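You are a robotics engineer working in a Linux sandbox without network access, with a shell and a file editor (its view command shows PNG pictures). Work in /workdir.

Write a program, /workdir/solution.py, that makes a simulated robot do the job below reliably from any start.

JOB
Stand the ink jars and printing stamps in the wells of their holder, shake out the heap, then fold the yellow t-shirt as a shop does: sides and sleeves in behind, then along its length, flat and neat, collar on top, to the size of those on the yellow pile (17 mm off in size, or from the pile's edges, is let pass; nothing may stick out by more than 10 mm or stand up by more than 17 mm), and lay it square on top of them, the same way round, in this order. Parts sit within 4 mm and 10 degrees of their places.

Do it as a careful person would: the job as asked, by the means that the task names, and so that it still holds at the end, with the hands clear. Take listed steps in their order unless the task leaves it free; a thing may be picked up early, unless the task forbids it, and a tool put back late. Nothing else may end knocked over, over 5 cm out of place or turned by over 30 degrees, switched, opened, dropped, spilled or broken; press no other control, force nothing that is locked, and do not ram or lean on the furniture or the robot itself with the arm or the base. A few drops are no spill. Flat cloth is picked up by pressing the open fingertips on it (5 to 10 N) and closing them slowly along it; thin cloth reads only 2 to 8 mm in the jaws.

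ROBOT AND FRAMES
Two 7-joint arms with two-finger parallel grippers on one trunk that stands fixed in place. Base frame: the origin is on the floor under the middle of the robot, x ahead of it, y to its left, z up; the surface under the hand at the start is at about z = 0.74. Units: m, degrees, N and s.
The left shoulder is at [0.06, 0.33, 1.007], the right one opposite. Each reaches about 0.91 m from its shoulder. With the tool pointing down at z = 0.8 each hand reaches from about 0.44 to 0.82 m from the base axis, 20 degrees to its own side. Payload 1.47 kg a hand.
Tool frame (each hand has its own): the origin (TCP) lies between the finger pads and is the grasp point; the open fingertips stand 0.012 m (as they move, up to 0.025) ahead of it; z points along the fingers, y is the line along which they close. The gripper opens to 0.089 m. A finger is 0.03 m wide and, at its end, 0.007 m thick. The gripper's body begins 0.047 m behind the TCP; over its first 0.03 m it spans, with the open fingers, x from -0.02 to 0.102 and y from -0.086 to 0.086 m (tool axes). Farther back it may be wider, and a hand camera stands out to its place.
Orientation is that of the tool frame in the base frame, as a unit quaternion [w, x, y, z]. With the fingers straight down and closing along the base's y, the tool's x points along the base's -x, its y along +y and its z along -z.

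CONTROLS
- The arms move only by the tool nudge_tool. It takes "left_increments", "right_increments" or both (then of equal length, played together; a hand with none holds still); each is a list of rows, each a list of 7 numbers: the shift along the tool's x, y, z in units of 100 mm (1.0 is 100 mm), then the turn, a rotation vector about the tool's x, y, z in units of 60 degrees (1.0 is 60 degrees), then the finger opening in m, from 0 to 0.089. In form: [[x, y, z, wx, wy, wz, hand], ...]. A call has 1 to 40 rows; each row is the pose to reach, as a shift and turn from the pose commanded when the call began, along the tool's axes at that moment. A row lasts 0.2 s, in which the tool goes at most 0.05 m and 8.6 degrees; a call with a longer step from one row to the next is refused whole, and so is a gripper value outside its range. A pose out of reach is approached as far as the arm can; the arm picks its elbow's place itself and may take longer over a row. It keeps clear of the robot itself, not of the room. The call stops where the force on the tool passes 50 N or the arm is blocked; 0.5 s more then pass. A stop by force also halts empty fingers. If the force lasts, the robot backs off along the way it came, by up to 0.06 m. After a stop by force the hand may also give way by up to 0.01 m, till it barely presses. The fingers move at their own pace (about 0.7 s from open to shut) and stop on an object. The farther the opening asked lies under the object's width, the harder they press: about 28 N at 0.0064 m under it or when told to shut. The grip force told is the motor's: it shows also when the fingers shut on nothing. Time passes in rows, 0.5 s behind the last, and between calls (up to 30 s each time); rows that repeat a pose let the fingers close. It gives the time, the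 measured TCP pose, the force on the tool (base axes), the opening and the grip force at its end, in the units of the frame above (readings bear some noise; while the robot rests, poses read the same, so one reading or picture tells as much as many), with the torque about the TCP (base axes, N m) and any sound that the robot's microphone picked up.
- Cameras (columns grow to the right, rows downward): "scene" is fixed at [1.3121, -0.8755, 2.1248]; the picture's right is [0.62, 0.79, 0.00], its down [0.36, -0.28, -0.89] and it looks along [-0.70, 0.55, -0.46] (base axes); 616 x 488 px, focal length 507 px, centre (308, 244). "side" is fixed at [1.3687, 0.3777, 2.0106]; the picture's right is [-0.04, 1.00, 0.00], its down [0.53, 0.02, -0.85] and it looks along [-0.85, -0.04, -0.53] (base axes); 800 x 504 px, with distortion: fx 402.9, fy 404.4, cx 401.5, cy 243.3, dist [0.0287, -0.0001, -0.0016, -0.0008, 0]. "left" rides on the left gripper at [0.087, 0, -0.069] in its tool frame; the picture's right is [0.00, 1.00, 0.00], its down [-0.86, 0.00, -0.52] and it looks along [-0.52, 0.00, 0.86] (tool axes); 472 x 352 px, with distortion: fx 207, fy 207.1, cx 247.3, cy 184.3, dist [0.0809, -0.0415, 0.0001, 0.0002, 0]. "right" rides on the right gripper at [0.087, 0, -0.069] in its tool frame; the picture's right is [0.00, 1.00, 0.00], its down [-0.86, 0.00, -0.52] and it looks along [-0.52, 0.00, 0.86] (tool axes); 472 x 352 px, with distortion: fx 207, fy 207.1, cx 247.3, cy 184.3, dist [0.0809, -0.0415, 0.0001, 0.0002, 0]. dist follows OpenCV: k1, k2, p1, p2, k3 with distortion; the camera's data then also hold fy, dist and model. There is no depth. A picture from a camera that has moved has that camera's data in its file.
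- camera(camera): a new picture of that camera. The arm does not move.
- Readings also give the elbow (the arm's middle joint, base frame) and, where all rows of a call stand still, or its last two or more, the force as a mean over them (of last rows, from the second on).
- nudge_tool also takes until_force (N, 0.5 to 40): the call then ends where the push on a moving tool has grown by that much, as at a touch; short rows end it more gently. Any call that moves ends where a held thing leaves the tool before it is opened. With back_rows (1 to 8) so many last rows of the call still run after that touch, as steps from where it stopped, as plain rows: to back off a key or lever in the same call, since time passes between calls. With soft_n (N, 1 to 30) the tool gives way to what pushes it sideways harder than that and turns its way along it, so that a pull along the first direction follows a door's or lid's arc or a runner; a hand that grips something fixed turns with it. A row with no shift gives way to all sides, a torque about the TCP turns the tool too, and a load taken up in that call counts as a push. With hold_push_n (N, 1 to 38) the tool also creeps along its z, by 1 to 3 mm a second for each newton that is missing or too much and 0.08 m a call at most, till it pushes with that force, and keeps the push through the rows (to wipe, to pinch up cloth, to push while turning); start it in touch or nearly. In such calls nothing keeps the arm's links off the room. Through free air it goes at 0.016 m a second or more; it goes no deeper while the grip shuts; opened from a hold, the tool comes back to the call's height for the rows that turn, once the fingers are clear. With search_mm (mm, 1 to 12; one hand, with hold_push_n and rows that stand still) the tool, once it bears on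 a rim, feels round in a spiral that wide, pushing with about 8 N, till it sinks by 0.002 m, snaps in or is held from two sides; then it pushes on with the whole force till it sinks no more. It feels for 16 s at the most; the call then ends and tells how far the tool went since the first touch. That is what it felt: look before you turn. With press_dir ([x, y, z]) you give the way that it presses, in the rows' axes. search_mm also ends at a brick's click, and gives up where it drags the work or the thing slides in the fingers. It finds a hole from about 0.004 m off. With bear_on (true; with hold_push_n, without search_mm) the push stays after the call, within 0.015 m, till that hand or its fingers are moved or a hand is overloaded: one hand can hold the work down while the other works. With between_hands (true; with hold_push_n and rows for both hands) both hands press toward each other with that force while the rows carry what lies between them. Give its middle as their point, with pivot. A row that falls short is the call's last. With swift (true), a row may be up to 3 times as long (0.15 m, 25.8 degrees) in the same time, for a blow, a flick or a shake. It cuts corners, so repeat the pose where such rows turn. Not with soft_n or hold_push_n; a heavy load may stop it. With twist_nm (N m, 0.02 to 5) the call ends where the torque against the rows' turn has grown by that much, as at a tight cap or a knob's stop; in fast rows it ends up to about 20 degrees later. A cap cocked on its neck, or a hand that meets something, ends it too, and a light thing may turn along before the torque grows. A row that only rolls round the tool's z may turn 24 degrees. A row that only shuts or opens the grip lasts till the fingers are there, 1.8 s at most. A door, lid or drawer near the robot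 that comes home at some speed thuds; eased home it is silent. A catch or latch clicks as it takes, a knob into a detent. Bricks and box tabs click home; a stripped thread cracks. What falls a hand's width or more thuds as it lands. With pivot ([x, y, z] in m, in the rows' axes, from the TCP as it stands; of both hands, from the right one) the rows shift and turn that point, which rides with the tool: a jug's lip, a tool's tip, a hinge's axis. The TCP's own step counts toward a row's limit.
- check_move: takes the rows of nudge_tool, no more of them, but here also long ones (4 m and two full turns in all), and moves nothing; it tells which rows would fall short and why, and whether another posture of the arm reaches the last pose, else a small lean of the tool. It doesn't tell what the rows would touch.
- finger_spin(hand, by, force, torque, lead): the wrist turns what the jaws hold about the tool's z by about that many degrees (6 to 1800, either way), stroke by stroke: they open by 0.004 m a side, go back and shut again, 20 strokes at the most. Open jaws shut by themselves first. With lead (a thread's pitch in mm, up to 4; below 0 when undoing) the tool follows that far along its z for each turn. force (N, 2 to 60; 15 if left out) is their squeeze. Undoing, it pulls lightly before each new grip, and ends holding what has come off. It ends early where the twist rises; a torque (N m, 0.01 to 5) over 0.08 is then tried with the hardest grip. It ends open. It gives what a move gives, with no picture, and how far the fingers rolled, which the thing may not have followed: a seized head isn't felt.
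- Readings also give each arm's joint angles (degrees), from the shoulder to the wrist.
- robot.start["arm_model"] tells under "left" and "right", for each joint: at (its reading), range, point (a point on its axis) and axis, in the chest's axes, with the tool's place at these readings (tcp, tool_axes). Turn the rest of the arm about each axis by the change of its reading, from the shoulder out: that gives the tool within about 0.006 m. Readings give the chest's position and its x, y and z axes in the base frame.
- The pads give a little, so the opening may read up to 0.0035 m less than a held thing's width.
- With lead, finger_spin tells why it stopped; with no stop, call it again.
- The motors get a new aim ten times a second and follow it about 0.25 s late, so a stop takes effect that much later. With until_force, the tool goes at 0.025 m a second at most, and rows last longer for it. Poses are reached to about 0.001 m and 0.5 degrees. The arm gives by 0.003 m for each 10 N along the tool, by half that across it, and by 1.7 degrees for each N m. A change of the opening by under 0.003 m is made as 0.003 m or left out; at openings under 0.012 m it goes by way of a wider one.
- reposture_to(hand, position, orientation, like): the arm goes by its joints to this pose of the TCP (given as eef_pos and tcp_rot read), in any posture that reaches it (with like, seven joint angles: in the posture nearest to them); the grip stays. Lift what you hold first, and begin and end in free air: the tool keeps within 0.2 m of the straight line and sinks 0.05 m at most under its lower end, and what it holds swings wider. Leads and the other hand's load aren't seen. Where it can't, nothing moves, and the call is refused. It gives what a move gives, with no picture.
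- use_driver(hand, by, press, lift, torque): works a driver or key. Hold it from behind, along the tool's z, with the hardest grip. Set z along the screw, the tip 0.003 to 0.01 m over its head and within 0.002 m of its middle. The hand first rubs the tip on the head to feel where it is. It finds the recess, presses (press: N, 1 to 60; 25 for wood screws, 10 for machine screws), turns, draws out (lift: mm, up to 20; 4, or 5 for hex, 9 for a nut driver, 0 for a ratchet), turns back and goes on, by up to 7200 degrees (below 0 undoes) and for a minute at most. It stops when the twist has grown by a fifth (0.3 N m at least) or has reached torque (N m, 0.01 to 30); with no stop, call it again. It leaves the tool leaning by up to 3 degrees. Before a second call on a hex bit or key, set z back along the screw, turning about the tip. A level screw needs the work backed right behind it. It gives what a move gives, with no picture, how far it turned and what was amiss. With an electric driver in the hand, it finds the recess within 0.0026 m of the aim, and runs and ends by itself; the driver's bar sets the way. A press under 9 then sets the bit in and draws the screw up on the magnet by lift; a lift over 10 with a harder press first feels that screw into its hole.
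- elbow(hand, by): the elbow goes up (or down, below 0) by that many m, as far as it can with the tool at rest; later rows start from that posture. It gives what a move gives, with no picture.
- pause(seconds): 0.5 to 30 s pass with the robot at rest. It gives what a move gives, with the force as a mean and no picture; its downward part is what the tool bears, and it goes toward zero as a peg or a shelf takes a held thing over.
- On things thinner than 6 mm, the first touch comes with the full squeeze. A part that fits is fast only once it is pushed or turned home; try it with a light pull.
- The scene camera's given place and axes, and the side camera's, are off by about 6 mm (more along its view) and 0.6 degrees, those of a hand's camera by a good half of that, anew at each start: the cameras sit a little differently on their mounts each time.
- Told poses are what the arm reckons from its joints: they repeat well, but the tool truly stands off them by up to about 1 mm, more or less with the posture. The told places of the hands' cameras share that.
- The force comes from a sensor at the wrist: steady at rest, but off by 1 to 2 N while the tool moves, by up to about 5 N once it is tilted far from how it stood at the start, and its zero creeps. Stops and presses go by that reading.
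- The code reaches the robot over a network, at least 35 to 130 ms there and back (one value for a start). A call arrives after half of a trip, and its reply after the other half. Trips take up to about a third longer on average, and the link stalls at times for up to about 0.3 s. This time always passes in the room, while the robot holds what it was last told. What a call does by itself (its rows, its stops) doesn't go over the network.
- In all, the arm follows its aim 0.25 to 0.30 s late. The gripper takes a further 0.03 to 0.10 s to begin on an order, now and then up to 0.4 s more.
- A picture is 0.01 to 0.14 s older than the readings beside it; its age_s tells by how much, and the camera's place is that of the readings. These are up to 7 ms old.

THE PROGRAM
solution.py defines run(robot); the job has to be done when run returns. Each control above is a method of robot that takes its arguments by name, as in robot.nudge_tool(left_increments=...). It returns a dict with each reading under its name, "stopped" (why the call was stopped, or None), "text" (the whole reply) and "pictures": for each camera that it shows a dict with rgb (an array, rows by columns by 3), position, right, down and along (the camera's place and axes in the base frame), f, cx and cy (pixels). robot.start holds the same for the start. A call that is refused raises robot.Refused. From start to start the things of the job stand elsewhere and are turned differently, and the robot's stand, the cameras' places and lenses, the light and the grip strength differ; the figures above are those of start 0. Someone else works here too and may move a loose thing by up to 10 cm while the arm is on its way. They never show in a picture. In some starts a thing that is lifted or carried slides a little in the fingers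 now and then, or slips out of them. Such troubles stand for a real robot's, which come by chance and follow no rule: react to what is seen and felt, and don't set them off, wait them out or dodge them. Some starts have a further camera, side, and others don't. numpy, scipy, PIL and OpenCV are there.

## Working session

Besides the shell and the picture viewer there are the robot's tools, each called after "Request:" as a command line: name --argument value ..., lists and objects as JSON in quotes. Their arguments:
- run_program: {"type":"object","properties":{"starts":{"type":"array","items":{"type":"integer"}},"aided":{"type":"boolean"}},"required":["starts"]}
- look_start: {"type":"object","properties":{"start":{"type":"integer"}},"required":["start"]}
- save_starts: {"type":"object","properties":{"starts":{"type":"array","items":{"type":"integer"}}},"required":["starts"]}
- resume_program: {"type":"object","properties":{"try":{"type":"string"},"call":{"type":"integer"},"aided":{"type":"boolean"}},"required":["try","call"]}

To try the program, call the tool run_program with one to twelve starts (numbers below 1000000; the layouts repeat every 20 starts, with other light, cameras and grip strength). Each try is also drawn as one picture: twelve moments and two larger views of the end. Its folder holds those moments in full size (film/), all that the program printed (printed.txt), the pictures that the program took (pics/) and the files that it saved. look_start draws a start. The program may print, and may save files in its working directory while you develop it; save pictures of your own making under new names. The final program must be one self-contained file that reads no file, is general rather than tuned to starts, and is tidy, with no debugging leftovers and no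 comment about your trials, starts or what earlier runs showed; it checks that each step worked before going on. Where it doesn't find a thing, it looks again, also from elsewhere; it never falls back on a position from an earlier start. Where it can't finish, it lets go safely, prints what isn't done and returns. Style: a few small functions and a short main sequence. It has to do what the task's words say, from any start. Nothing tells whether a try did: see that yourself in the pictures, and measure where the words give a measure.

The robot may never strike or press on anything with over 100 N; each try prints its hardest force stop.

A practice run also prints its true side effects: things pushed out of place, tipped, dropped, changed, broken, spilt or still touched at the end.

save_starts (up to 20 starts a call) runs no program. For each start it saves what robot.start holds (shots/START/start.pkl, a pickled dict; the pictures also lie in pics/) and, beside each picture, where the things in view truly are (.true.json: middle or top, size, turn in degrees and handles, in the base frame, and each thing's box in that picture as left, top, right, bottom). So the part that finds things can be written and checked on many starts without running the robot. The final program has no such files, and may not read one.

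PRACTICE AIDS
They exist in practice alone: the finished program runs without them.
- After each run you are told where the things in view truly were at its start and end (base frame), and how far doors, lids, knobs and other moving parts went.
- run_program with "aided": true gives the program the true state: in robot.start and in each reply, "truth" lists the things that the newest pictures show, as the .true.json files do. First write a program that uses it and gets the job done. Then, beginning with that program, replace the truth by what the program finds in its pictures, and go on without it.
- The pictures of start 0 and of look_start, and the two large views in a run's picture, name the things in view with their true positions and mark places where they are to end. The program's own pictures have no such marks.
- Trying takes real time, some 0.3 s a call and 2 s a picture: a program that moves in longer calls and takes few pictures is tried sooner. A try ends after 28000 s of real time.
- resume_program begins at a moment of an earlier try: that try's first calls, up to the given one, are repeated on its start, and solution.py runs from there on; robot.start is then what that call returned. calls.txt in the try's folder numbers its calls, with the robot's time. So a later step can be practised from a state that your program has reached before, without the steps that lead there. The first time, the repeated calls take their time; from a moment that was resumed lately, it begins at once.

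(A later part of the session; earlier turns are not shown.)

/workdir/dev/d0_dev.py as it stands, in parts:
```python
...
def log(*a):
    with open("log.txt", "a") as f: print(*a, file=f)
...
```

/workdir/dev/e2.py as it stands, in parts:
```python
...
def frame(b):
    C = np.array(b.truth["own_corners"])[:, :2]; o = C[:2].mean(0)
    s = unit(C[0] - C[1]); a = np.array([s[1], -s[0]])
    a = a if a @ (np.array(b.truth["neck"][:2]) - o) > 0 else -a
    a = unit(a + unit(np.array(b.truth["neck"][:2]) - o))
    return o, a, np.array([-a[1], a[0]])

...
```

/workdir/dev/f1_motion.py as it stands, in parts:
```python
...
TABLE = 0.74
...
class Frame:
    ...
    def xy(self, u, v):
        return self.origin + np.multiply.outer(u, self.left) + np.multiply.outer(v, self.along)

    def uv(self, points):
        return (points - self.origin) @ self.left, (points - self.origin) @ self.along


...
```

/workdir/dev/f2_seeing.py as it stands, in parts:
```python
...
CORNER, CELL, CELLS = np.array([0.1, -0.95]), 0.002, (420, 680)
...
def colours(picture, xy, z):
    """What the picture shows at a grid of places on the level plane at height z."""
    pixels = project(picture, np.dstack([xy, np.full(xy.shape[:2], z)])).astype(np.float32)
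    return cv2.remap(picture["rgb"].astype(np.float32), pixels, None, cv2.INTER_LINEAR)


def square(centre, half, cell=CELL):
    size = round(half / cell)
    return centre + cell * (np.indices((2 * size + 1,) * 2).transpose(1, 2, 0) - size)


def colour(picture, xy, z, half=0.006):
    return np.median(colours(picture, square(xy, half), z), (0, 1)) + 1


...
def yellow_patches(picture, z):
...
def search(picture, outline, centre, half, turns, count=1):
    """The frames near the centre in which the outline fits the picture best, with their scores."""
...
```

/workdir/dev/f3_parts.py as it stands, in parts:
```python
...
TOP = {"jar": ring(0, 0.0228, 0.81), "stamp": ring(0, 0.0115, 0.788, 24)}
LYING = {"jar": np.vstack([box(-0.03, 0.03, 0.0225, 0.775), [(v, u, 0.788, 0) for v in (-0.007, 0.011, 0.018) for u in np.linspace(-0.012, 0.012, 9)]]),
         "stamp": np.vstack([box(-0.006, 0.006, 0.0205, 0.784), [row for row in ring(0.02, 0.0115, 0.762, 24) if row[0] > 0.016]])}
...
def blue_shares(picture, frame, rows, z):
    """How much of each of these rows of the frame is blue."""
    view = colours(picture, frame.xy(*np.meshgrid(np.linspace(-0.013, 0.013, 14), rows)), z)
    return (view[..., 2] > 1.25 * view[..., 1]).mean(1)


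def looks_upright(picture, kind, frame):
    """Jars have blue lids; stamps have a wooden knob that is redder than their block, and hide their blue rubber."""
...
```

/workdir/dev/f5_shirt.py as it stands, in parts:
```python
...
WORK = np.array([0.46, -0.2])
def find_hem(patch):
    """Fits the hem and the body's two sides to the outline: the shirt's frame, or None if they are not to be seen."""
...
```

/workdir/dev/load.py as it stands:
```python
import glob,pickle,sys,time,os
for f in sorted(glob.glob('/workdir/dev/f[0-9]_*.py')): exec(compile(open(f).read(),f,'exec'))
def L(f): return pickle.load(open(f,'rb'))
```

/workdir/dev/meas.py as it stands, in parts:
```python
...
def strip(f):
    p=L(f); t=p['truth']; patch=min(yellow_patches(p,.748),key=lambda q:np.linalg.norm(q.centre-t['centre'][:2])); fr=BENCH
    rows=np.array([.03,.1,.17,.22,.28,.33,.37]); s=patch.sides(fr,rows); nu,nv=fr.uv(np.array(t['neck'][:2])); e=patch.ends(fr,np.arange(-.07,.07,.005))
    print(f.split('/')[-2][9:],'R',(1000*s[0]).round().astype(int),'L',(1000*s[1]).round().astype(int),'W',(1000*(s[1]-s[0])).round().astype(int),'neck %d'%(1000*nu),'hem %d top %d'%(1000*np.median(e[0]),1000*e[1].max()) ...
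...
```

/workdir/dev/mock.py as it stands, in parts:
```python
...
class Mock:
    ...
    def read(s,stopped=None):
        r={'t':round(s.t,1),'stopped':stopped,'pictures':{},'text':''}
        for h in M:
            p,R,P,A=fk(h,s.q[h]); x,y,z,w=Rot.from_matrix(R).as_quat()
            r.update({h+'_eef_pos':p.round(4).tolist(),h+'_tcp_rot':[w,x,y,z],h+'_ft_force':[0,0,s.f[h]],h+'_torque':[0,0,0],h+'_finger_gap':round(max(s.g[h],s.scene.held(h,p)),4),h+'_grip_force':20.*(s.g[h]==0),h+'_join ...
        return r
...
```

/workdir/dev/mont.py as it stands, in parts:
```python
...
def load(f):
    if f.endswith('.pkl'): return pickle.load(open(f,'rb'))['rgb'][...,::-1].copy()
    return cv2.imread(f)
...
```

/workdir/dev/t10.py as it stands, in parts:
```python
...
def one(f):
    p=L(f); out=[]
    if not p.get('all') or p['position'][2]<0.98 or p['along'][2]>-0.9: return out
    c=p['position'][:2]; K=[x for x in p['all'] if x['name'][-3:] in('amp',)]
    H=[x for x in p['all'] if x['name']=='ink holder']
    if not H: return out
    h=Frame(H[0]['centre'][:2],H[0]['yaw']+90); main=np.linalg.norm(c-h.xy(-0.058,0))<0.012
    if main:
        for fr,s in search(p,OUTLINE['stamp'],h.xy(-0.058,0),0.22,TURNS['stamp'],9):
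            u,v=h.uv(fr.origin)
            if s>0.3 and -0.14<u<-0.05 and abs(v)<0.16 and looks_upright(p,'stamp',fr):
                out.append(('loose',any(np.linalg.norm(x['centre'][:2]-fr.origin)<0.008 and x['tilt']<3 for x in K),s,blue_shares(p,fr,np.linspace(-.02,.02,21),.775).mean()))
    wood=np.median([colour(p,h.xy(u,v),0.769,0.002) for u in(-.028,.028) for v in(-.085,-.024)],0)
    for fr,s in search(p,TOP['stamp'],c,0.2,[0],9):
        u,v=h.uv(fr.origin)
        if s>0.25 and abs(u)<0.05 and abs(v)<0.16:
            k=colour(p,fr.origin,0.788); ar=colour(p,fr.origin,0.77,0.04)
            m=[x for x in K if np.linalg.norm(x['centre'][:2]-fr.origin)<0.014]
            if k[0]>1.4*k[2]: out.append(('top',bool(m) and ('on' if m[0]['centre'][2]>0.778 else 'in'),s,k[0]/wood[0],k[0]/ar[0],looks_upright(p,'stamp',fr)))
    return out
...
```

View /workdir/v/a.png

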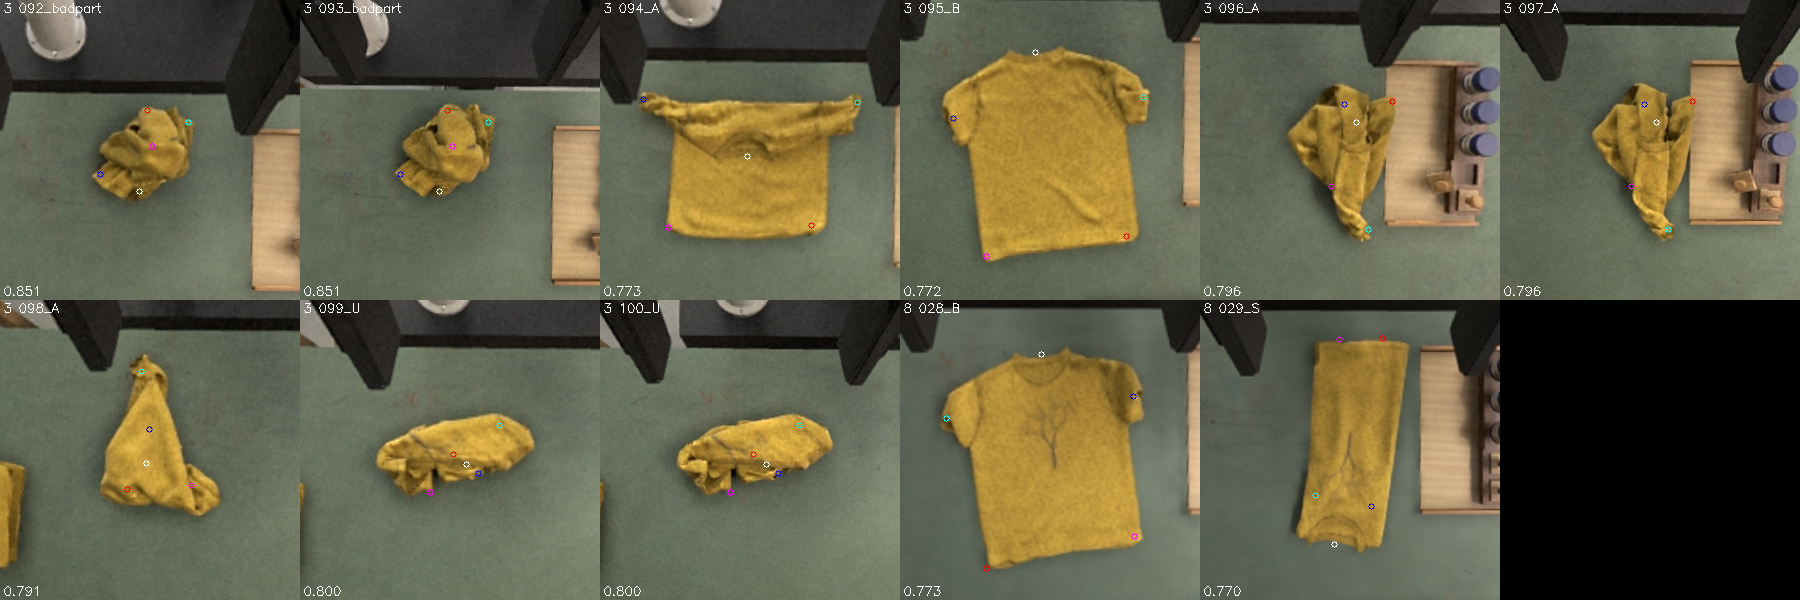

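```bash
cd /workdir/dev; grep -E '^  \[(3[56][0-9]|37[0-4]) ' ../runs/022_start3/log.txt | tail -16 | sed -E 's/ T\[[^]]*\]//g; s/ q\[[^]]*\]//g' | cut -c1-190; python3 - <<'E'
exec(open('/workdir/dev/load.py').read())
def score(picture, frame):
    u, v = np.meshgrid(np.arange(-0.026, 0.0261, CELL), np.arange(0.17, 0.25, CELL))
    red, green, blue = cv2.GaussianBlur(colours(picture, frame.xy(u, v), TABLE + 0.007), (0, 0), 0.8).transpose(2, 0, 1)
    y = cv2.blur((red - blue) / (red + green + blue + 1), (1, 17))[8:-8]
    return (1 - y[:, 5:-5] / np.minimum(y[:, :-10], y[:, 10:]).clip(0.05)).max()
R={}
for f in sorted(glob.glob('/workdir/runs/0[12][0-9]_*/shot*_[AB].pkl')):
    if int(f.split('/')[-2][:3])<15: continue
    p=L(f); t=p.get('truth')
    if not t or p['position'][2]<1.25: continue
    P=[q for q in yellow_patches(p,0.745) if np.linalg.norm(q.centre-WORK)<0.28]
    if not P: continue
    fr=find_hem(min(P,key=lambda q:np.linalg.norm(q.centre-WORK)))
    if not fr: continue
    u=fr.uv(np.array(t['own_corners'])[:2,:2])[0]
    if abs(u[0]-u[1])<0.25: continue
    R.setdefault((f[-5],bool(u[0]>u[1])),[]).append(round(float(score(p,fr)),3))
for k,v in R.items(): print(k,len(v),sorted(v)[:5],sorted(v)[-5:])
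E
```

```text
  [357 3s t=597.0 ] R[0.4152,-0.2002,1.246] g0.0887 F[1.0,0.5,-0.5]
  [359 3s t=599.0 ] R[0.3945,-0.3877,0.8917] g0.0887 F[0.7,0.3,0.0]
  [360 3s t=602.1 ] L[0.387,0.0065,0.9045] g0.0304 F[0.1,-0.1,0.2]
  [361 3s t=603.4 ] L[0.3861,0.0044,0.8038] g0.0395 F[0.1,-0.6,0.1] R[0.3939,-0.3878,0.804] g0.0401 F[0.6,0.4,-0.2]
  [362 12s t=604.8 ] L[0.3883,0.0051,0.7677] g0.0395 F[-0.9,-0.5,4.2] R[0.3943,-0.3878,0.7677] g0.0405 F[-0.6,0.5,3.8]
  [363 12s t=605.6 ] L[0.3883,0.0048,0.7672] g0.0401 F[-0.6,-0.8,5.5] R[0.3951,-0.3877,0.7668] g0.0409 F[-0.8,1.2,6.0]
  [364 118s t=613.2 ] L[0.3895,0.0044,0.7692] g0.0068 F[0.3,-1.3,5.6] R[0.3949,-0.3876,0.768] g0.0044 F[-0.2,2.1,5.1]
  [365 81s t=617.9 ] L[0.451,0.0052,1.1409] g0.0065 F[0.0,-0.8,0.0] R[0.4491,-0.3857,1.143] g0.0036 F[0.3,0.9,-0.4]
  [366 27s t=619.4 stopped in row 3 (right hand): the force on the tool changed by as muc] L[0.4497,0.018,1.1451] g0.0065 F[0.1,-2.9,-0.1] R[0.4499,-0.3984,1.1447] g0.004 F[0.4,3.0,-0.3]
  [367 62s t=622.7 ] L[0.4496,0.0013,1.1234] g0.0061 F[0.1,-0.1,-0.3] R[0.4494,-0.3821,1.1249] g0.0044 F[0.5,0.5,-0.2]
  [368 114s t=628.5 ] L[0.6197,0.0158,0.7745] g0.0061 F[-0.4,-0.5,1.9] R[0.6202,-0.396,0.7735] g0.0044 F[0.5,0.2,-0.2]
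  [369 33s t=630.1 ] L[0.6201,0.0329,0.8041] g0.0304 F[0.2,-0.2,0.5] R[0.6207,-0.4135,0.8039] g0.03 F[0.4,0.3,-0.3]
  [370 15s t=631.5 ] L[0.6204,0.0328,0.9044] g0.0304 F[0.0,-0.2,0.2] R[0.6205,-0.4137,0.9052] g0.03 F[0.3,0.1,-0.2]
  [371 2s t=633.0 ] L[0.6202,0.0329,0.9036] g0.0304 F[0.0,-0.2,0.2] R[0.6203,-0.4133,0.8926] g0.0887 F[0.5,0.2,-0.3]
  [372 3s t=635.4 ] L[0.3595,0.3997,1.0236] g0.0304 F[0.1,-0.2,0.2]
  [373 4s t=637.3 ] R[0.4147,-0.1995,1.2469] g0.0887 F[1.2,0.7,-0.1]
('A', False) 41 [0.012, 0.014, 0.014, 0.014, 0.014] [0.041, 0.041, 0.048, 0.05, 0.065]
('B', True) 95 [0.047, 0.056, 0.057, 0.058, 0.061] [0.149, 0.149, 0.153, 0.157, 0.163]
('A', True) 78 [0.015, 0.025, 0.031, 0.034, 0.052] [0.14, 0.142, 0.142, 0.149, 0.153]
('B', False) 4 [0.012, 0.013, 0.014, 0.016] [0.012, 0.013, 0.014, 0.016]
```

```bash
cd /workdir/dev; cat > t11.py <<'E'
exec(open('/workdir/dev/load.py').read())
ims=[]
def pick(k,name,cond,n=1):
    out=[]
    for f in sorted(glob.glob(f'/workdir/runs/022_start{k}/shot*raw*.pkl')):
        p=L(f)
        if p['position'][2]<0.98: continue
        for x in p['all'] or []:
            if x['name'].endswith(name) and cond(x) and np.linalg.norm(x['centre'][:2]-p['position'][:2])<0.16: out.append((p,x))
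    return out[:n]
for k,name,cond,n in [(1,'stamp',lambda x:x['tilt']>20,3),(10,'stamp',lambda x:x['tilt']>20,3),(3,'stamp',lambda x:x['tilt']>20,2),(5,'stamp',lambda x:x['centre'][1]<0.05,2),(7,'jar',lambda x:x['tilt']>20,3),(5,'jar',lambda x:x['centre'][1]<0.05,3)]:
    for p,x in pick(k,name,cond,n):
        c=np.array(x['centre'][:2]); v=colours(p,square(c,0.06,0.0006),0.78); ims.append((v*min(2,220/np.percentile(v,98))).clip(0,255).astype(np.uint8))
        (fr,s),=search(p,LYING[name],c,0.06,range(0,360,8)); (f2,s2),=search(p,TOP[name],c,0.04,[0])
        print(k,p['call'],(p['position'][:2]-c).round(2),x['tilt'],'lying',(fr.origin-c).round(3),fr.course,round(s,2),''.join('%d'%(9*b) for b in blue_shares(p,fr,np.arange(-0.03,0.031,0.002),0.784)),'top',(f2.origin-c).round(3),round(s2,2),looks_upright(p,name,f2),round(colour(p,f2.origin,0.788)[0]/colour(p,f2.origin,0.77,0.04)[0],2))
ims+=[ims[0]*0]*(-len(ims)%8)
cv2.imwrite('/workdir/v/a.png',np.vstack([np.hstack(ims[i:i+8]) for i in range(0,len(ims),8)])[...,::-1])
E
python3 t11.py; python3 - <<'E'
import re
L=open('/workdir/runs/022_start5/log.txt').read().split('\n')
i=[k for k,l in enumerate(L) if l.startswith('find_stray (jar')]
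for j in i[:2]:
    for l in L[j:j+12]:
        if l.startswith('  ['): print(re.sub(r' T\[.*?\]','',l)[:170])
E
```

```text
1 57 [-0.13 -0.01] 34 lying [-0.046  0.028] 80 0.47 0000000000000000000000000000000 top [-0.004 -0.008] 0.61 True 1.16
1 67 [-0.13 -0.01] 33 lying [-0.046  0.028] 80 0.45 0000000000000000000000000000000 top [-0.004 -0.008] 0.56 True 1.16
1 77 [-0.13 -0.01] 33 lying [ 0.026 -0.012] 176 0.44 0000000000000000000000000000000 top [-0.006 -0.008] 0.47 True 1.17
10 41 [-0.13  0.02] 112 lying [-0.004  0.002] 280 0.47 0067899999970000000000000000000 top [0.004 0.01 ] 0.31 False 1.53
10 43 [-0.13  0.05] 112 lying [0.    0.004] 280 0.46 0567778899992000000000000000000 top [-0.02  0.02] 0.33 False 0.46
10 45 [ 0. -0.] 112 lying [-0.002  0.018] 104 0.48 0000000000059999998300000000000 top [-0.032 -0.032] 0.36 False 0.4
3 92 [-0.09  0.  ] 39 lying [-0.01  0.02] 288 0.4 0000000000001000000000000000000 top [ 0.002 -0.01 ] 0.55 True 0.98
3 94 [-0.08  0.03] 39 lying [0.028 0.032] 88 0.46 0000000000000000000000000000000 top [ 0.002 -0.01 ] 0.53 True 0.98
5 74 [ 0.02 -0.  ] 0 lying [0.014 0.002] 176 0.36 0000000000000000000000000000000 top [-0.002  0.004] 0.32 True 1.78
5 76 [-0.01  0.  ] 0 lying [ 0.002 -0.024] 88 0.34 0000000000000000000000000000000 top [ 0.002 -0.02 ] 0.37 False 0.48
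7 155 [ 0.   -0.07] 56 lying [0.    0.016] 272 0.44 0000019999999999999950000000001 top [-0.002  0.002] 0.48 False 1.09
7 157 [ 0.   -0.04] 56 lying [-0.002 -0.028] 88 0.43 0000000000027999999992000000004 top [-0.002  0.008] 0.49 False 0.43
7 161 [-0.01 -0.09] 56 lying [-0.002 -0.002] 272 0.42 9999999998700000000002999999999 top [-0.004  0.   ] 0.43 False 1.51
5 135 [-0.09 -0.02] 89 lying [-0.002  0.   ] 8 0.48 9988888899993000000000999999730 top [-0.02  -0.004] 0.37 False 0.46
5 137 [-0.01 -0.  ] 89 lying [0.002 0.   ] 8 0.44 9787878778700000000007899999900 top [-0.002 -0.016] 0.33 False 0.92
5 150 [-0.08 -0.  ] 89 lying [0. 0.] 0 0.45 9988999999980000000001999999970 top [-0.018  0.002] 0.49 False 0.56
  [123 5s t=207.8 ] L[0.3243,0.1473,0.8952] g0.0808 F[0.2,0.3,-1.0] q[36,-24,-2,152,-1,51,-53]
  [124 1s t=209.3 ] L[0.3249,0.1469,0.8533] g0.0696 F[0.1,0.4,-1.1] q[36,-18,-2,156,-1,42,-53]
  [125 4s t=213.3 ] L[0.3249,0.1476,0.7691] g0.0696 F[0.2,0.4,-0.9] q[36,-2,-2,159,0,23,-53]
  [126 2s t=215.2 ] L[0.3249,0.1477,0.7781] g0.0432 F[-0.1,0.5,-1.1] q[36,-4,-2,159,0,25,-53]
  [127 9s t=222.1 ] L[0.637,-0.0003,0.84] g0.0432 F[-0.4,0.2,-1.9] q[98,84,-73,119,0,-20,87]
  [128 3s t=224.1 stopped in row 1 (left hand): the force on the tool changed by as much] L[0.6376,0.0011,0.8184] g0.0432 F[0.1,-0.1,-0.6] q[97,88,-71,118,3,-20,88]
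  [129 2s t=226.6 ] L[0.6396,-0.0005,0.8991] g0.0592 F[-0.3,0.2,-1.1] q[98,74,-75,121,-3,-18,80]
  [130 5s t=231.1 ] L[0.4404,0.2553,0.9539] g0.0592 F[0.5,0.3,-1.0] q[2,-16,1,136,18,60,-96]
  [138 1s t=244.0 ] L[0.7416,0.0178,0.9076] g0.0592 F[0.1,0.2,-1.0] q[24,54,1,49,-1,64,33]
  [139 1s t=245.1 ] L[0.7421,0.0178,0.8603] g0.0696 F[-0.1,0.5,-0.4] q[24,56,1,54,-1,57,33]
  [140 4s t=249.2 ] L[0.7415,0.018,0.776] g0.0696 F[-0.1,0.3,-0.8] q[24,62,0,58,-1,48,33]
  [141 2s t=251.0 ] L[0.7403,0.0187,0.7796] g0.0437 F[-0.1,0.2,-1.0] q[24,61,0,58,-1,48,33]
  [142 7s t=255.7 ] L[0.6375,-0.0001,0.8408] g0.0437 F[-0.4,0.1,-1.6] q[98,87,-78,118,-16,-20,104]
  [143 3s t=257.7 stopped in row 1 (left hand): the force on the tool changed by as much] L[0.6376,0.0001,0.8187] g0.0437 F[0.7,0.0,-0.2] q[98,90,-76,117,-13,-20,104]
  [144 2s t=259.4 ] L[0.6414,0.0014,0.8977] g0.0595 F[-0.4,-0.1,-0.9] q[98,77,-80,120,-19,-19,97]
  [145 3s t=262.7 ] L[0.4424,0.12,0.9533] g0.0595 F[0.1,0.2,-0.9] q[28,1,7,118,-13,70,130]
```

View /workdir/v/a.png

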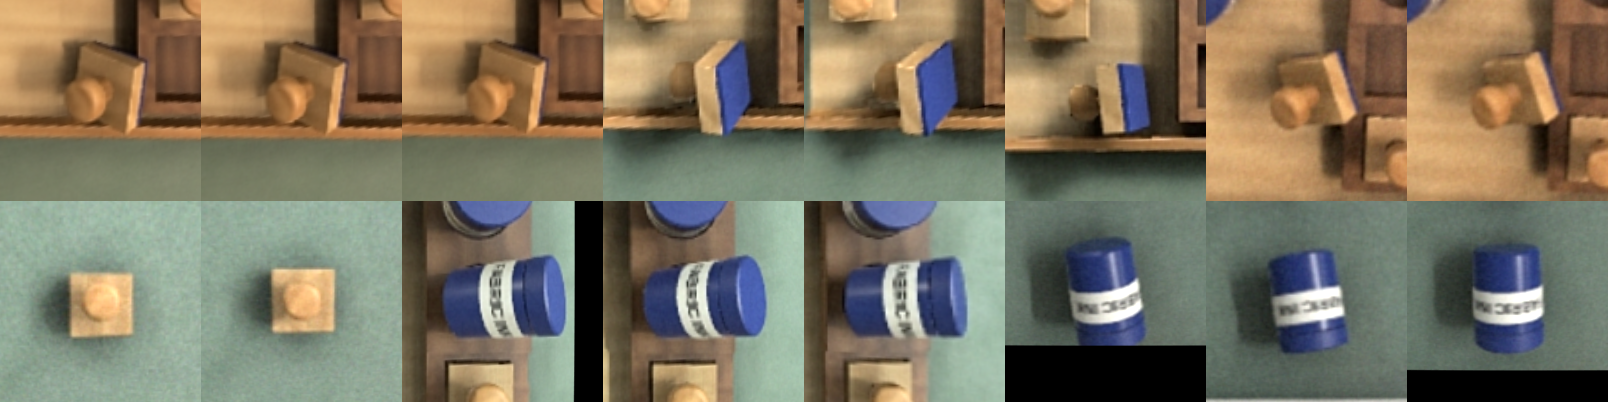

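```bash
cd /workdir/dev; python3 - <<'E'
exec(open('/workdir/dev/load.py').read())
import re
for k in (2,7,10,3):
    last=None
    for f in sorted(glob.glob(f'/workdir/runs/022_start{k}/shot*raw*.pkl')):
        p=L(f); h=[x for x in p['all'] or [] if x['name']=='ink holder']
        if not h: continue
        c=np.array(h[0]['centre'][:2])
        if last is not None and np.linalg.norm(c-last[0])>0.0025: print(k,'moved',last[1],p['call'],c-last[0],h[0]['yaw'])
        last=c,p['call']
for l in open('/workdir/runs/022_start2/log.txt'):
    m=re.match(r'  \[(\d+) ',l)
    if m and 119<=int(m[1])<=146: print(re.sub(r' T\[.*','',l.strip())[:150])
E
```

```text
2 moved 118 127 [0.001 0.008] -89.0
2 moved 130 147 [-0.01   0.054] -78.0
7 moved 282 291 [0.    0.011] -88.0
10 moved 235 244 [-0.002 -0.008] -87.0
3 moved 30 39 [-0.005  0.008] -92.0
[119 3s t=202.2 ] L[0.4316,0.2674,0.8949] g0.0803 F[0.2,-0.1,-0.1]
[120 2s t=203.6 ] L[0.4319,0.2685,0.8529] g0.0751 F[0.1,0.0,-0.2]
[121 3s t=206.4 ] L[0.4326,0.2663,0.8015] g0.076 F[0.2,-2.1,2.5]
[122 3s t=208.2 ] L[0.433,0.2652,0.8125] g0.0557 F[-0.8,-3.9,5.5]
[123 5s t=210.9 ] L[0.4521,0.147,0.8412] g0.0476 F[0.0,0.0,-1.0]
[124 3s t=213.0 stopped in row 1 (left hand): the force on the tool changed by as much] L[0.4522,0.1477,0.8147] g0.0476 F[-0.1,0.4,0.6]
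[125 3s t=214.8 ] L[0.4519,0.1476,0.8992] g0.0635 F[0.2,-0.1,-0.4]
[126 3s t=217.7 ] L[0.4419,0.1191,0.9526] g0.0635 F[-0.3,-0.1,0.1]
[128 4s t=221.8 ] L[0.4486,0.2538,0.8905] g0.0635 F[0.0,0.1,0.0]
[129 2s t=222.9 ] L[0.4488,0.2531,0.8368] g0.0887 F[-0.1,0.3,0.3]
[131 1s t=223.8 ] L[0.4483,0.2534,0.877] g0.0887 F[-0.1,0.1,-0.3]
[132 2s t=225.4 ] L[0.4752,0.1399,0.8827] g0.0887 F[-0.1,0.2,-0.2]
[133 1s t=226.4 ] L[0.475,0.1406,0.833] g0.0684 F[-0.5,0.2,-0.2]
[134 2s t=228.3 ] L[0.4754,0.14,0.8016] g0.0684 F[-0.1,0.1,-0.2]
[135 2s t=229.9 ] L[0.4753,0.1403,0.808] g0.0447 F[0.0,0.3,-0.2]
[136 3s t=232.0 ] L[0.4499,0.2542,0.8433] g0.0447 F[0.7,-2.3,-1.1]
[137 2s t=233.2 ] L[0.4491,0.2543,0.8363] g0.0447 F[0.5,-2.0,-0.7]
[138 2s t=234.5 ] L[0.4502,0.2547,0.8295] g0.0447 F[0.7,-2.1,-0.2]
[139 2s t=235.7 stopped in row 1 (left hand): the force on the tool changed by as much] L[0.4506,0.2553,0.8255] g0.0447 F[0.5,-1.8,-0.2]
[140 2s t=237.0 ] L[0.4491,0.2552,0.836] g0.0447 F[0.1,0.3,-0.9]
[141 1s t=238.2 ] L[0.451,0.2542,0.8289] g0.0447 F[-0.3,0.1,-1.1]
[142 2s t=239.4 stopped in row 1 (left hand): the force on the tool changed by as much] L[0.4516,0.2546,0.8255] g0.0447 F[0.0,0.3,0.2]
[143 2s t=240.7 ] L[0.4489,0.2556,0.8359] g0.0447 F[-0.2,-0.6,-1.3]
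[144 2s t=242.2 stopped in row 3 (left hand): the force on the tool passed its limit a] L[0.4502,0.2559,0.8303] g0.0212 F[0.2,0.7,0.8]
[145 3s t=245.2 ] L[0.4495,0.2557,0.9028] g0.0368 F[-0.1,0.1,-0.2]
[146 3s t=248.4 ] L[0.4434,0.1255,0.9565] g0.0368 F[-0.6,0.2,0.2]
```

```bash
cd /workdir/dev; grep -c "lower_into True" ../runs/0{15,16,17,18,21,22}_*/log.txt | awk -F: '{s+=$2} END {print s}'; for f in $(grep -l "lower_into False" ../runs/0{13,15,16,17,18,21,22}_*/log.txt); do echo $f; grep -B22 "lower_into False" $f | grep '^  \[' | head -22 | tail -21 | sed -E 's/^  \[([0-9]+)[^L]*L\[([^]]*)\] g([0-9.]+) F(\[[^]]*\]).*/\2 \4/' | awk 'NR<=9 || NR>19' | tr '\n' '|'; echo; done
```

```text
257
../runs/013_start12/log.txt
0.504,0.2443,0.809 [-4.2,1.4,17.4]|0.5043,0.2439,0.8089 [-6.9,4.6,20.6]|0.5047,0.2438,0.8089 [-7.3,1.9,20.8]|0.5045,0.2433,0.8088 [-2.9,2.6,20.0]|0.5049,0.2433,0.8087 [-6.1,1.9,21.6]|0.5049,0.2433,0.8087 [-3.0,-1.7,19.9]|0.5043,0.2429,0.8084 [-1.1,-0.3,18.8]|0.5046,0.2435,0.8085 [-4.9,-2.6,20.6]|0.5032,0.2448,0.8084 [-0.6,-2.6,18.0]|0.5034,0.2404,0.8076 [1.6,0.1,5.3]|0.5073,0.2457,0.8077 [1.5,-0.5,3.9]|
../runs/013_start16/log.txt
0.3239,0.233,0.8248 [-2.4,0.3,26.4]|0.3254,0.2308,0.8247 [-4.1,3.0,25.0]|0.3253,0.2329,0.8246 [-5.8,0.5,25.9]|0.3237,0.2321,0.8247 [-3.7,5.6,23.9]|0.3271,0.2308,0.8248 [-4.5,2.3,22.1]|0.3242,0.233,0.8246 [-2.8,-0.6,18.5]|0.3249,0.23,0.8249 [-2.6,1.6,18.7]|0.3273,0.2329,0.8249 [-4.3,1.8,19.4]|0.3222,0.2329,0.8247 [-3.4,3.7,18.7]|0.3243,0.2278,0.8248 [-1.9,1.0,9.0]|0.329,0.2339,0.8248 [-0.9,1.3,7.2]|
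../runs/013_start8/log.txt
0.5048,0.2441,0.8087 [0.3,1.8,4.5]|0.5026,0.2459,0.8106 [-3.2,-0.1,7.2]|0.5037,0.2449,0.8091 [1.4,0.6,4.1]|0.5054,0.244,0.8077 [0.6,0.6,3.3]|0.5018,0.2464,0.8128 [-3.0,-0.4,9.8]|0.5026,0.2426,0.8098 [-4.4,-0.8,10.2]|0.5055,0.2471,0.8092 [-6.3,-1.0,10.5]|0.5027,0.2464,0.8092 [-1.2,1.4,9.4]|0.5045,0.2427,0.8086 [-4.5,1.3,10.9]|0.5071,0.2466,0.809 [-0.9,-0.3,0.7]|0.5069,0.2467,0.8088 [-1.0,0.1,0.2]|
../runs/015_start10/log.txt
0.3151,0.1295,0.8341 [0.1,0.0,0.1]|0.3151,0.1295,0.8012 [0.0,-0.1,0.0]|0.3153,0.1292,0.8074 [0.2,-0.2,-0.1]|0.3246,0.2454,0.8437 [0.5,-0.4,-0.6]|0.3247,0.2453,0.8354 [0.1,-0.2,-0.9]|0.3251,0.2448,0.8294 [0.0,-0.2,-1.0]|0.3251,0.2451,0.8284 [-1.1,-0.1,-0.1]|0.3257,0.2458,0.8368 [-0.1,-0.2,-1.2]|0.3261,0.2455,0.8291 [-1.5,0.2,1.5]|0.327,0.2456,0.8297 [-0.2,0.1,0.1]|0.3278,0.246,0.8298 [-0.1,-0.3,0.7]|
../runs/015_start17/log.txt
0.5712,0.1332,0.794 [0.0,-0.7,0.2]|0.571,0.1334,0.796 [-0.4,-0.4,0.3]|0.5621,0.2447,0.8304 [-0.1,-0.5,-0.1]|0.5605,0.2448,0.8185 [-0.1,-0.6,-0.2]|0.561,0.2449,0.8115 [0.1,0.0,1.1]|0.5612,0.2448,0.8115 [-0.3,-0.6,0.0]|0.5616,0.2454,0.818 [0.0,-0.4,-0.5]|0.5624,0.2442,0.8125 [-2.0,-0.3,3.0]|0.5605,0.2451,0.8168 [-0.5,-0.2,-0.2]|0.5165,0.1316,0.8576 [-0.2,-0.9,0.2]|0.5157,0.1322,0.8376 [-0.1,-0.2,0.4]|
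../runs/015_start2/log.txt
0.3154,0.1264,0.8028 [0.1,0.4,0.0]|0.3155,0.1268,0.8082 [0.1,0.3,-1.1]|0.3243,0.2456,0.8432 [0.0,0.2,-0.9]|0.3243,0.2451,0.8363 [0.0,0.3,-0.9]|0.3243,0.2459,0.8289 [0.0,0.5,-1.0]|0.325,0.2454,0.8204 [-0.6,0.7,0.6]|0.3251,0.2459,0.8356 [0.0,0.4,-1.2]|0.3262,0.2453,0.8291 [0.1,0.4,-0.9]|0.3267,0.246,0.8204 [-0.5,0.1,0.2]|0.3204,0.2444,0.8294 [2.6,-0.2,-0.3]|0.3201,0.2442,0.8207 [0.8,0.0,1.0]|
../runs/015_start9/log.txt
0.5744,0.133,0.857 [-0.1,-0.2,-0.4]|0.5747,0.1329,0.8378 [-0.4,-0.2,0.2]|0.5739,0.1326,0.7939 [-0.4,-0.2,0.0]|0.5743,0.1327,0.7959 [-0.1,-0.1,-0.1]|0.5607,0.2449,0.8319 [-0.5,-0.6,-0.1]|0.5625,0.2452,0.8176 [-0.2,0.3,-0.6]|0.562,0.2451,0.813 [-1.9,0.3,3.4]|0.5608,0.245,0.8161 [-0.8,0.0,-0.3]|0.5606,0.2449,0.8131 [-0.4,0.2,2.2]|
../runs/016_start5/log.txt
0.509,0.1844,0.8819 [0.0,0.4,-0.6]|0.5099,0.1855,0.8387 [0.2,0.4,-0.8]|0.5088,0.1844,0.7934 [0.0,0.3,-0.5]|0.5092,0.1853,0.7953 [0.1,0.3,-0.6]|0.5068,0.2453,0.831 [0.0,0.3,-1.0]|0.5071,0.246,0.8179 [-0.1,0.5,-0.6]|0.5082,0.2469,0.8118 [-0.5,0.7,0.7]|0.5083,0.2467,0.8115 [0.1,0.2,-0.7]|0.5079,0.247,0.8178 [0.0,0.5,-1.0]|0.5108,0.2485,0.8122 [-0.1,0.9,2.0]|
../runs/017_start0/log.txt
0.5136,0.1354,0.7955 [-0.1,0.0,0.1]|0.5056,0.2468,0.8312 [0.1,-0.2,-0.2]|0.5054,0.2462,0.8175 [0.1,-0.3,-0.1]|0.5058,0.2463,0.8109 [0.2,-0.1,-0.2]|0.5054,0.2462,0.8103 [-0.4,0.1,-0.1]|0.5064,0.2471,0.8183 [0.0,-0.2,-0.3]|0.5068,0.2467,0.8116 [-0.4,-0.2,0.7]|0.5066,0.2467,0.8111 [-0.1,-0.1,0.1]|0.5056,0.2475,0.8179 [-0.2,-0.1,-0.5]|0.5044,0.2471,0.8088 [0.3,0.3,-0.6]|
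../runs/017_start9/log.txt
0.5155,0.135,0.7936 [-0.5,-0.5,0.0]|0.5163,0.1355,0.7956 [-0.7,-0.1,-0.4]|0.5073,0.2456,0.8316 [-0.2,0.0,-0.6]|0.5061,0.2456,0.8172 [-0.2,-0.1,-0.3]|0.5075,0.2456,0.8116 [-0.1,-0.3,-0.4]|0.5077,0.2455,0.8116 [-0.2,-0.4,-0.4]|0.5087,0.2457,0.8179 [-0.1,-0.3,-0.6]|0.5076,0.2464,0.8115 [-0.8,-0.7,1.3]|0.5074,0.2464,0.811 [-0.3,0.3,-0.1]|0.5072,0.2453,0.8088 [-0.6,-0.2,0.2]|
../runs/022_start1/log.txt
0.5603,0.2445,0.8769 [0.0,-0.8,-0.3]|0.5714,0.1783,0.8827 [0.1,-0.5,-0.2]|0.5708,0.1776,0.8379 [0.5,-0.3,0.2]|0.5712,0.1786,0.7932 [0.4,0.1,0.2]|0.5711,0.1786,0.7954 [0.0,-0.1,0.1]|0.5606,0.2457,0.831 [0.2,-0.3,-0.4]|0.5631,0.2474,0.8185 [-0.1,0.1,-0.7]|0.5629,0.2477,0.8124 [-1.4,0.3,2.8]|0.5618,0.2484,0.8165 [0.6,-0.4,-0.3]|0.5599,0.2478,0.8123 [-1.1,-0.5,2.6]|
../runs/022_start10/log.txt
0.5499,0.1431,0.7937 [0.1,0.4,0.2]|0.5503,0.1439,0.7957 [0.1,0.6,0.2]|0.5592,0.2437,0.8316 [0.0,0.5,-0.2]|0.5562,0.241,0.8179 [0.0,0.6,-0.2]|0.5557,0.2419,0.8122 [-1.4,-0.1,2.0]|0.5559,0.2422,0.8121 [0.0,1.0,0.8]|0.5551,0.2411,0.8182 [0.0,0.6,-0.2]|0.5551,0.2411,0.8119 [-1.2,1.0,2.9]|0.5539,0.2404,0.817 [-0.1,0.7,-0.1]|0.5576,0.2435,0.8772 [0.5,0.7,0.2]|0.551,0.1401,0.8815 [0.2,0.8,0.4]|
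../runs/022_start7/log.txt
0.5154,0.1335,0.7943 [-0.1,0.1,-0.1]|0.5154,0.1333,0.7955 [-0.2,0.2,-0.1]|0.5061,0.2454,0.8307 [0.0,0.1,-0.4]|0.5067,0.2462,0.8182 [-0.2,0.0,-0.5]|0.5077,0.2471,0.8117 [-0.7,-0.3,0.9]|0.5072,0.247,0.811 [-0.7,-0.4,-0.1]|0.5084,0.2464,0.8185 [-0.1,0.2,-0.7]|0.5084,0.2464,0.8123 [-1.2,0.3,2.5]|0.5069,0.2475,0.816 [-0.1,0.1,-0.7]|0.5077,0.2459,0.8111 [-1.0,0.6,-0.9]|
```

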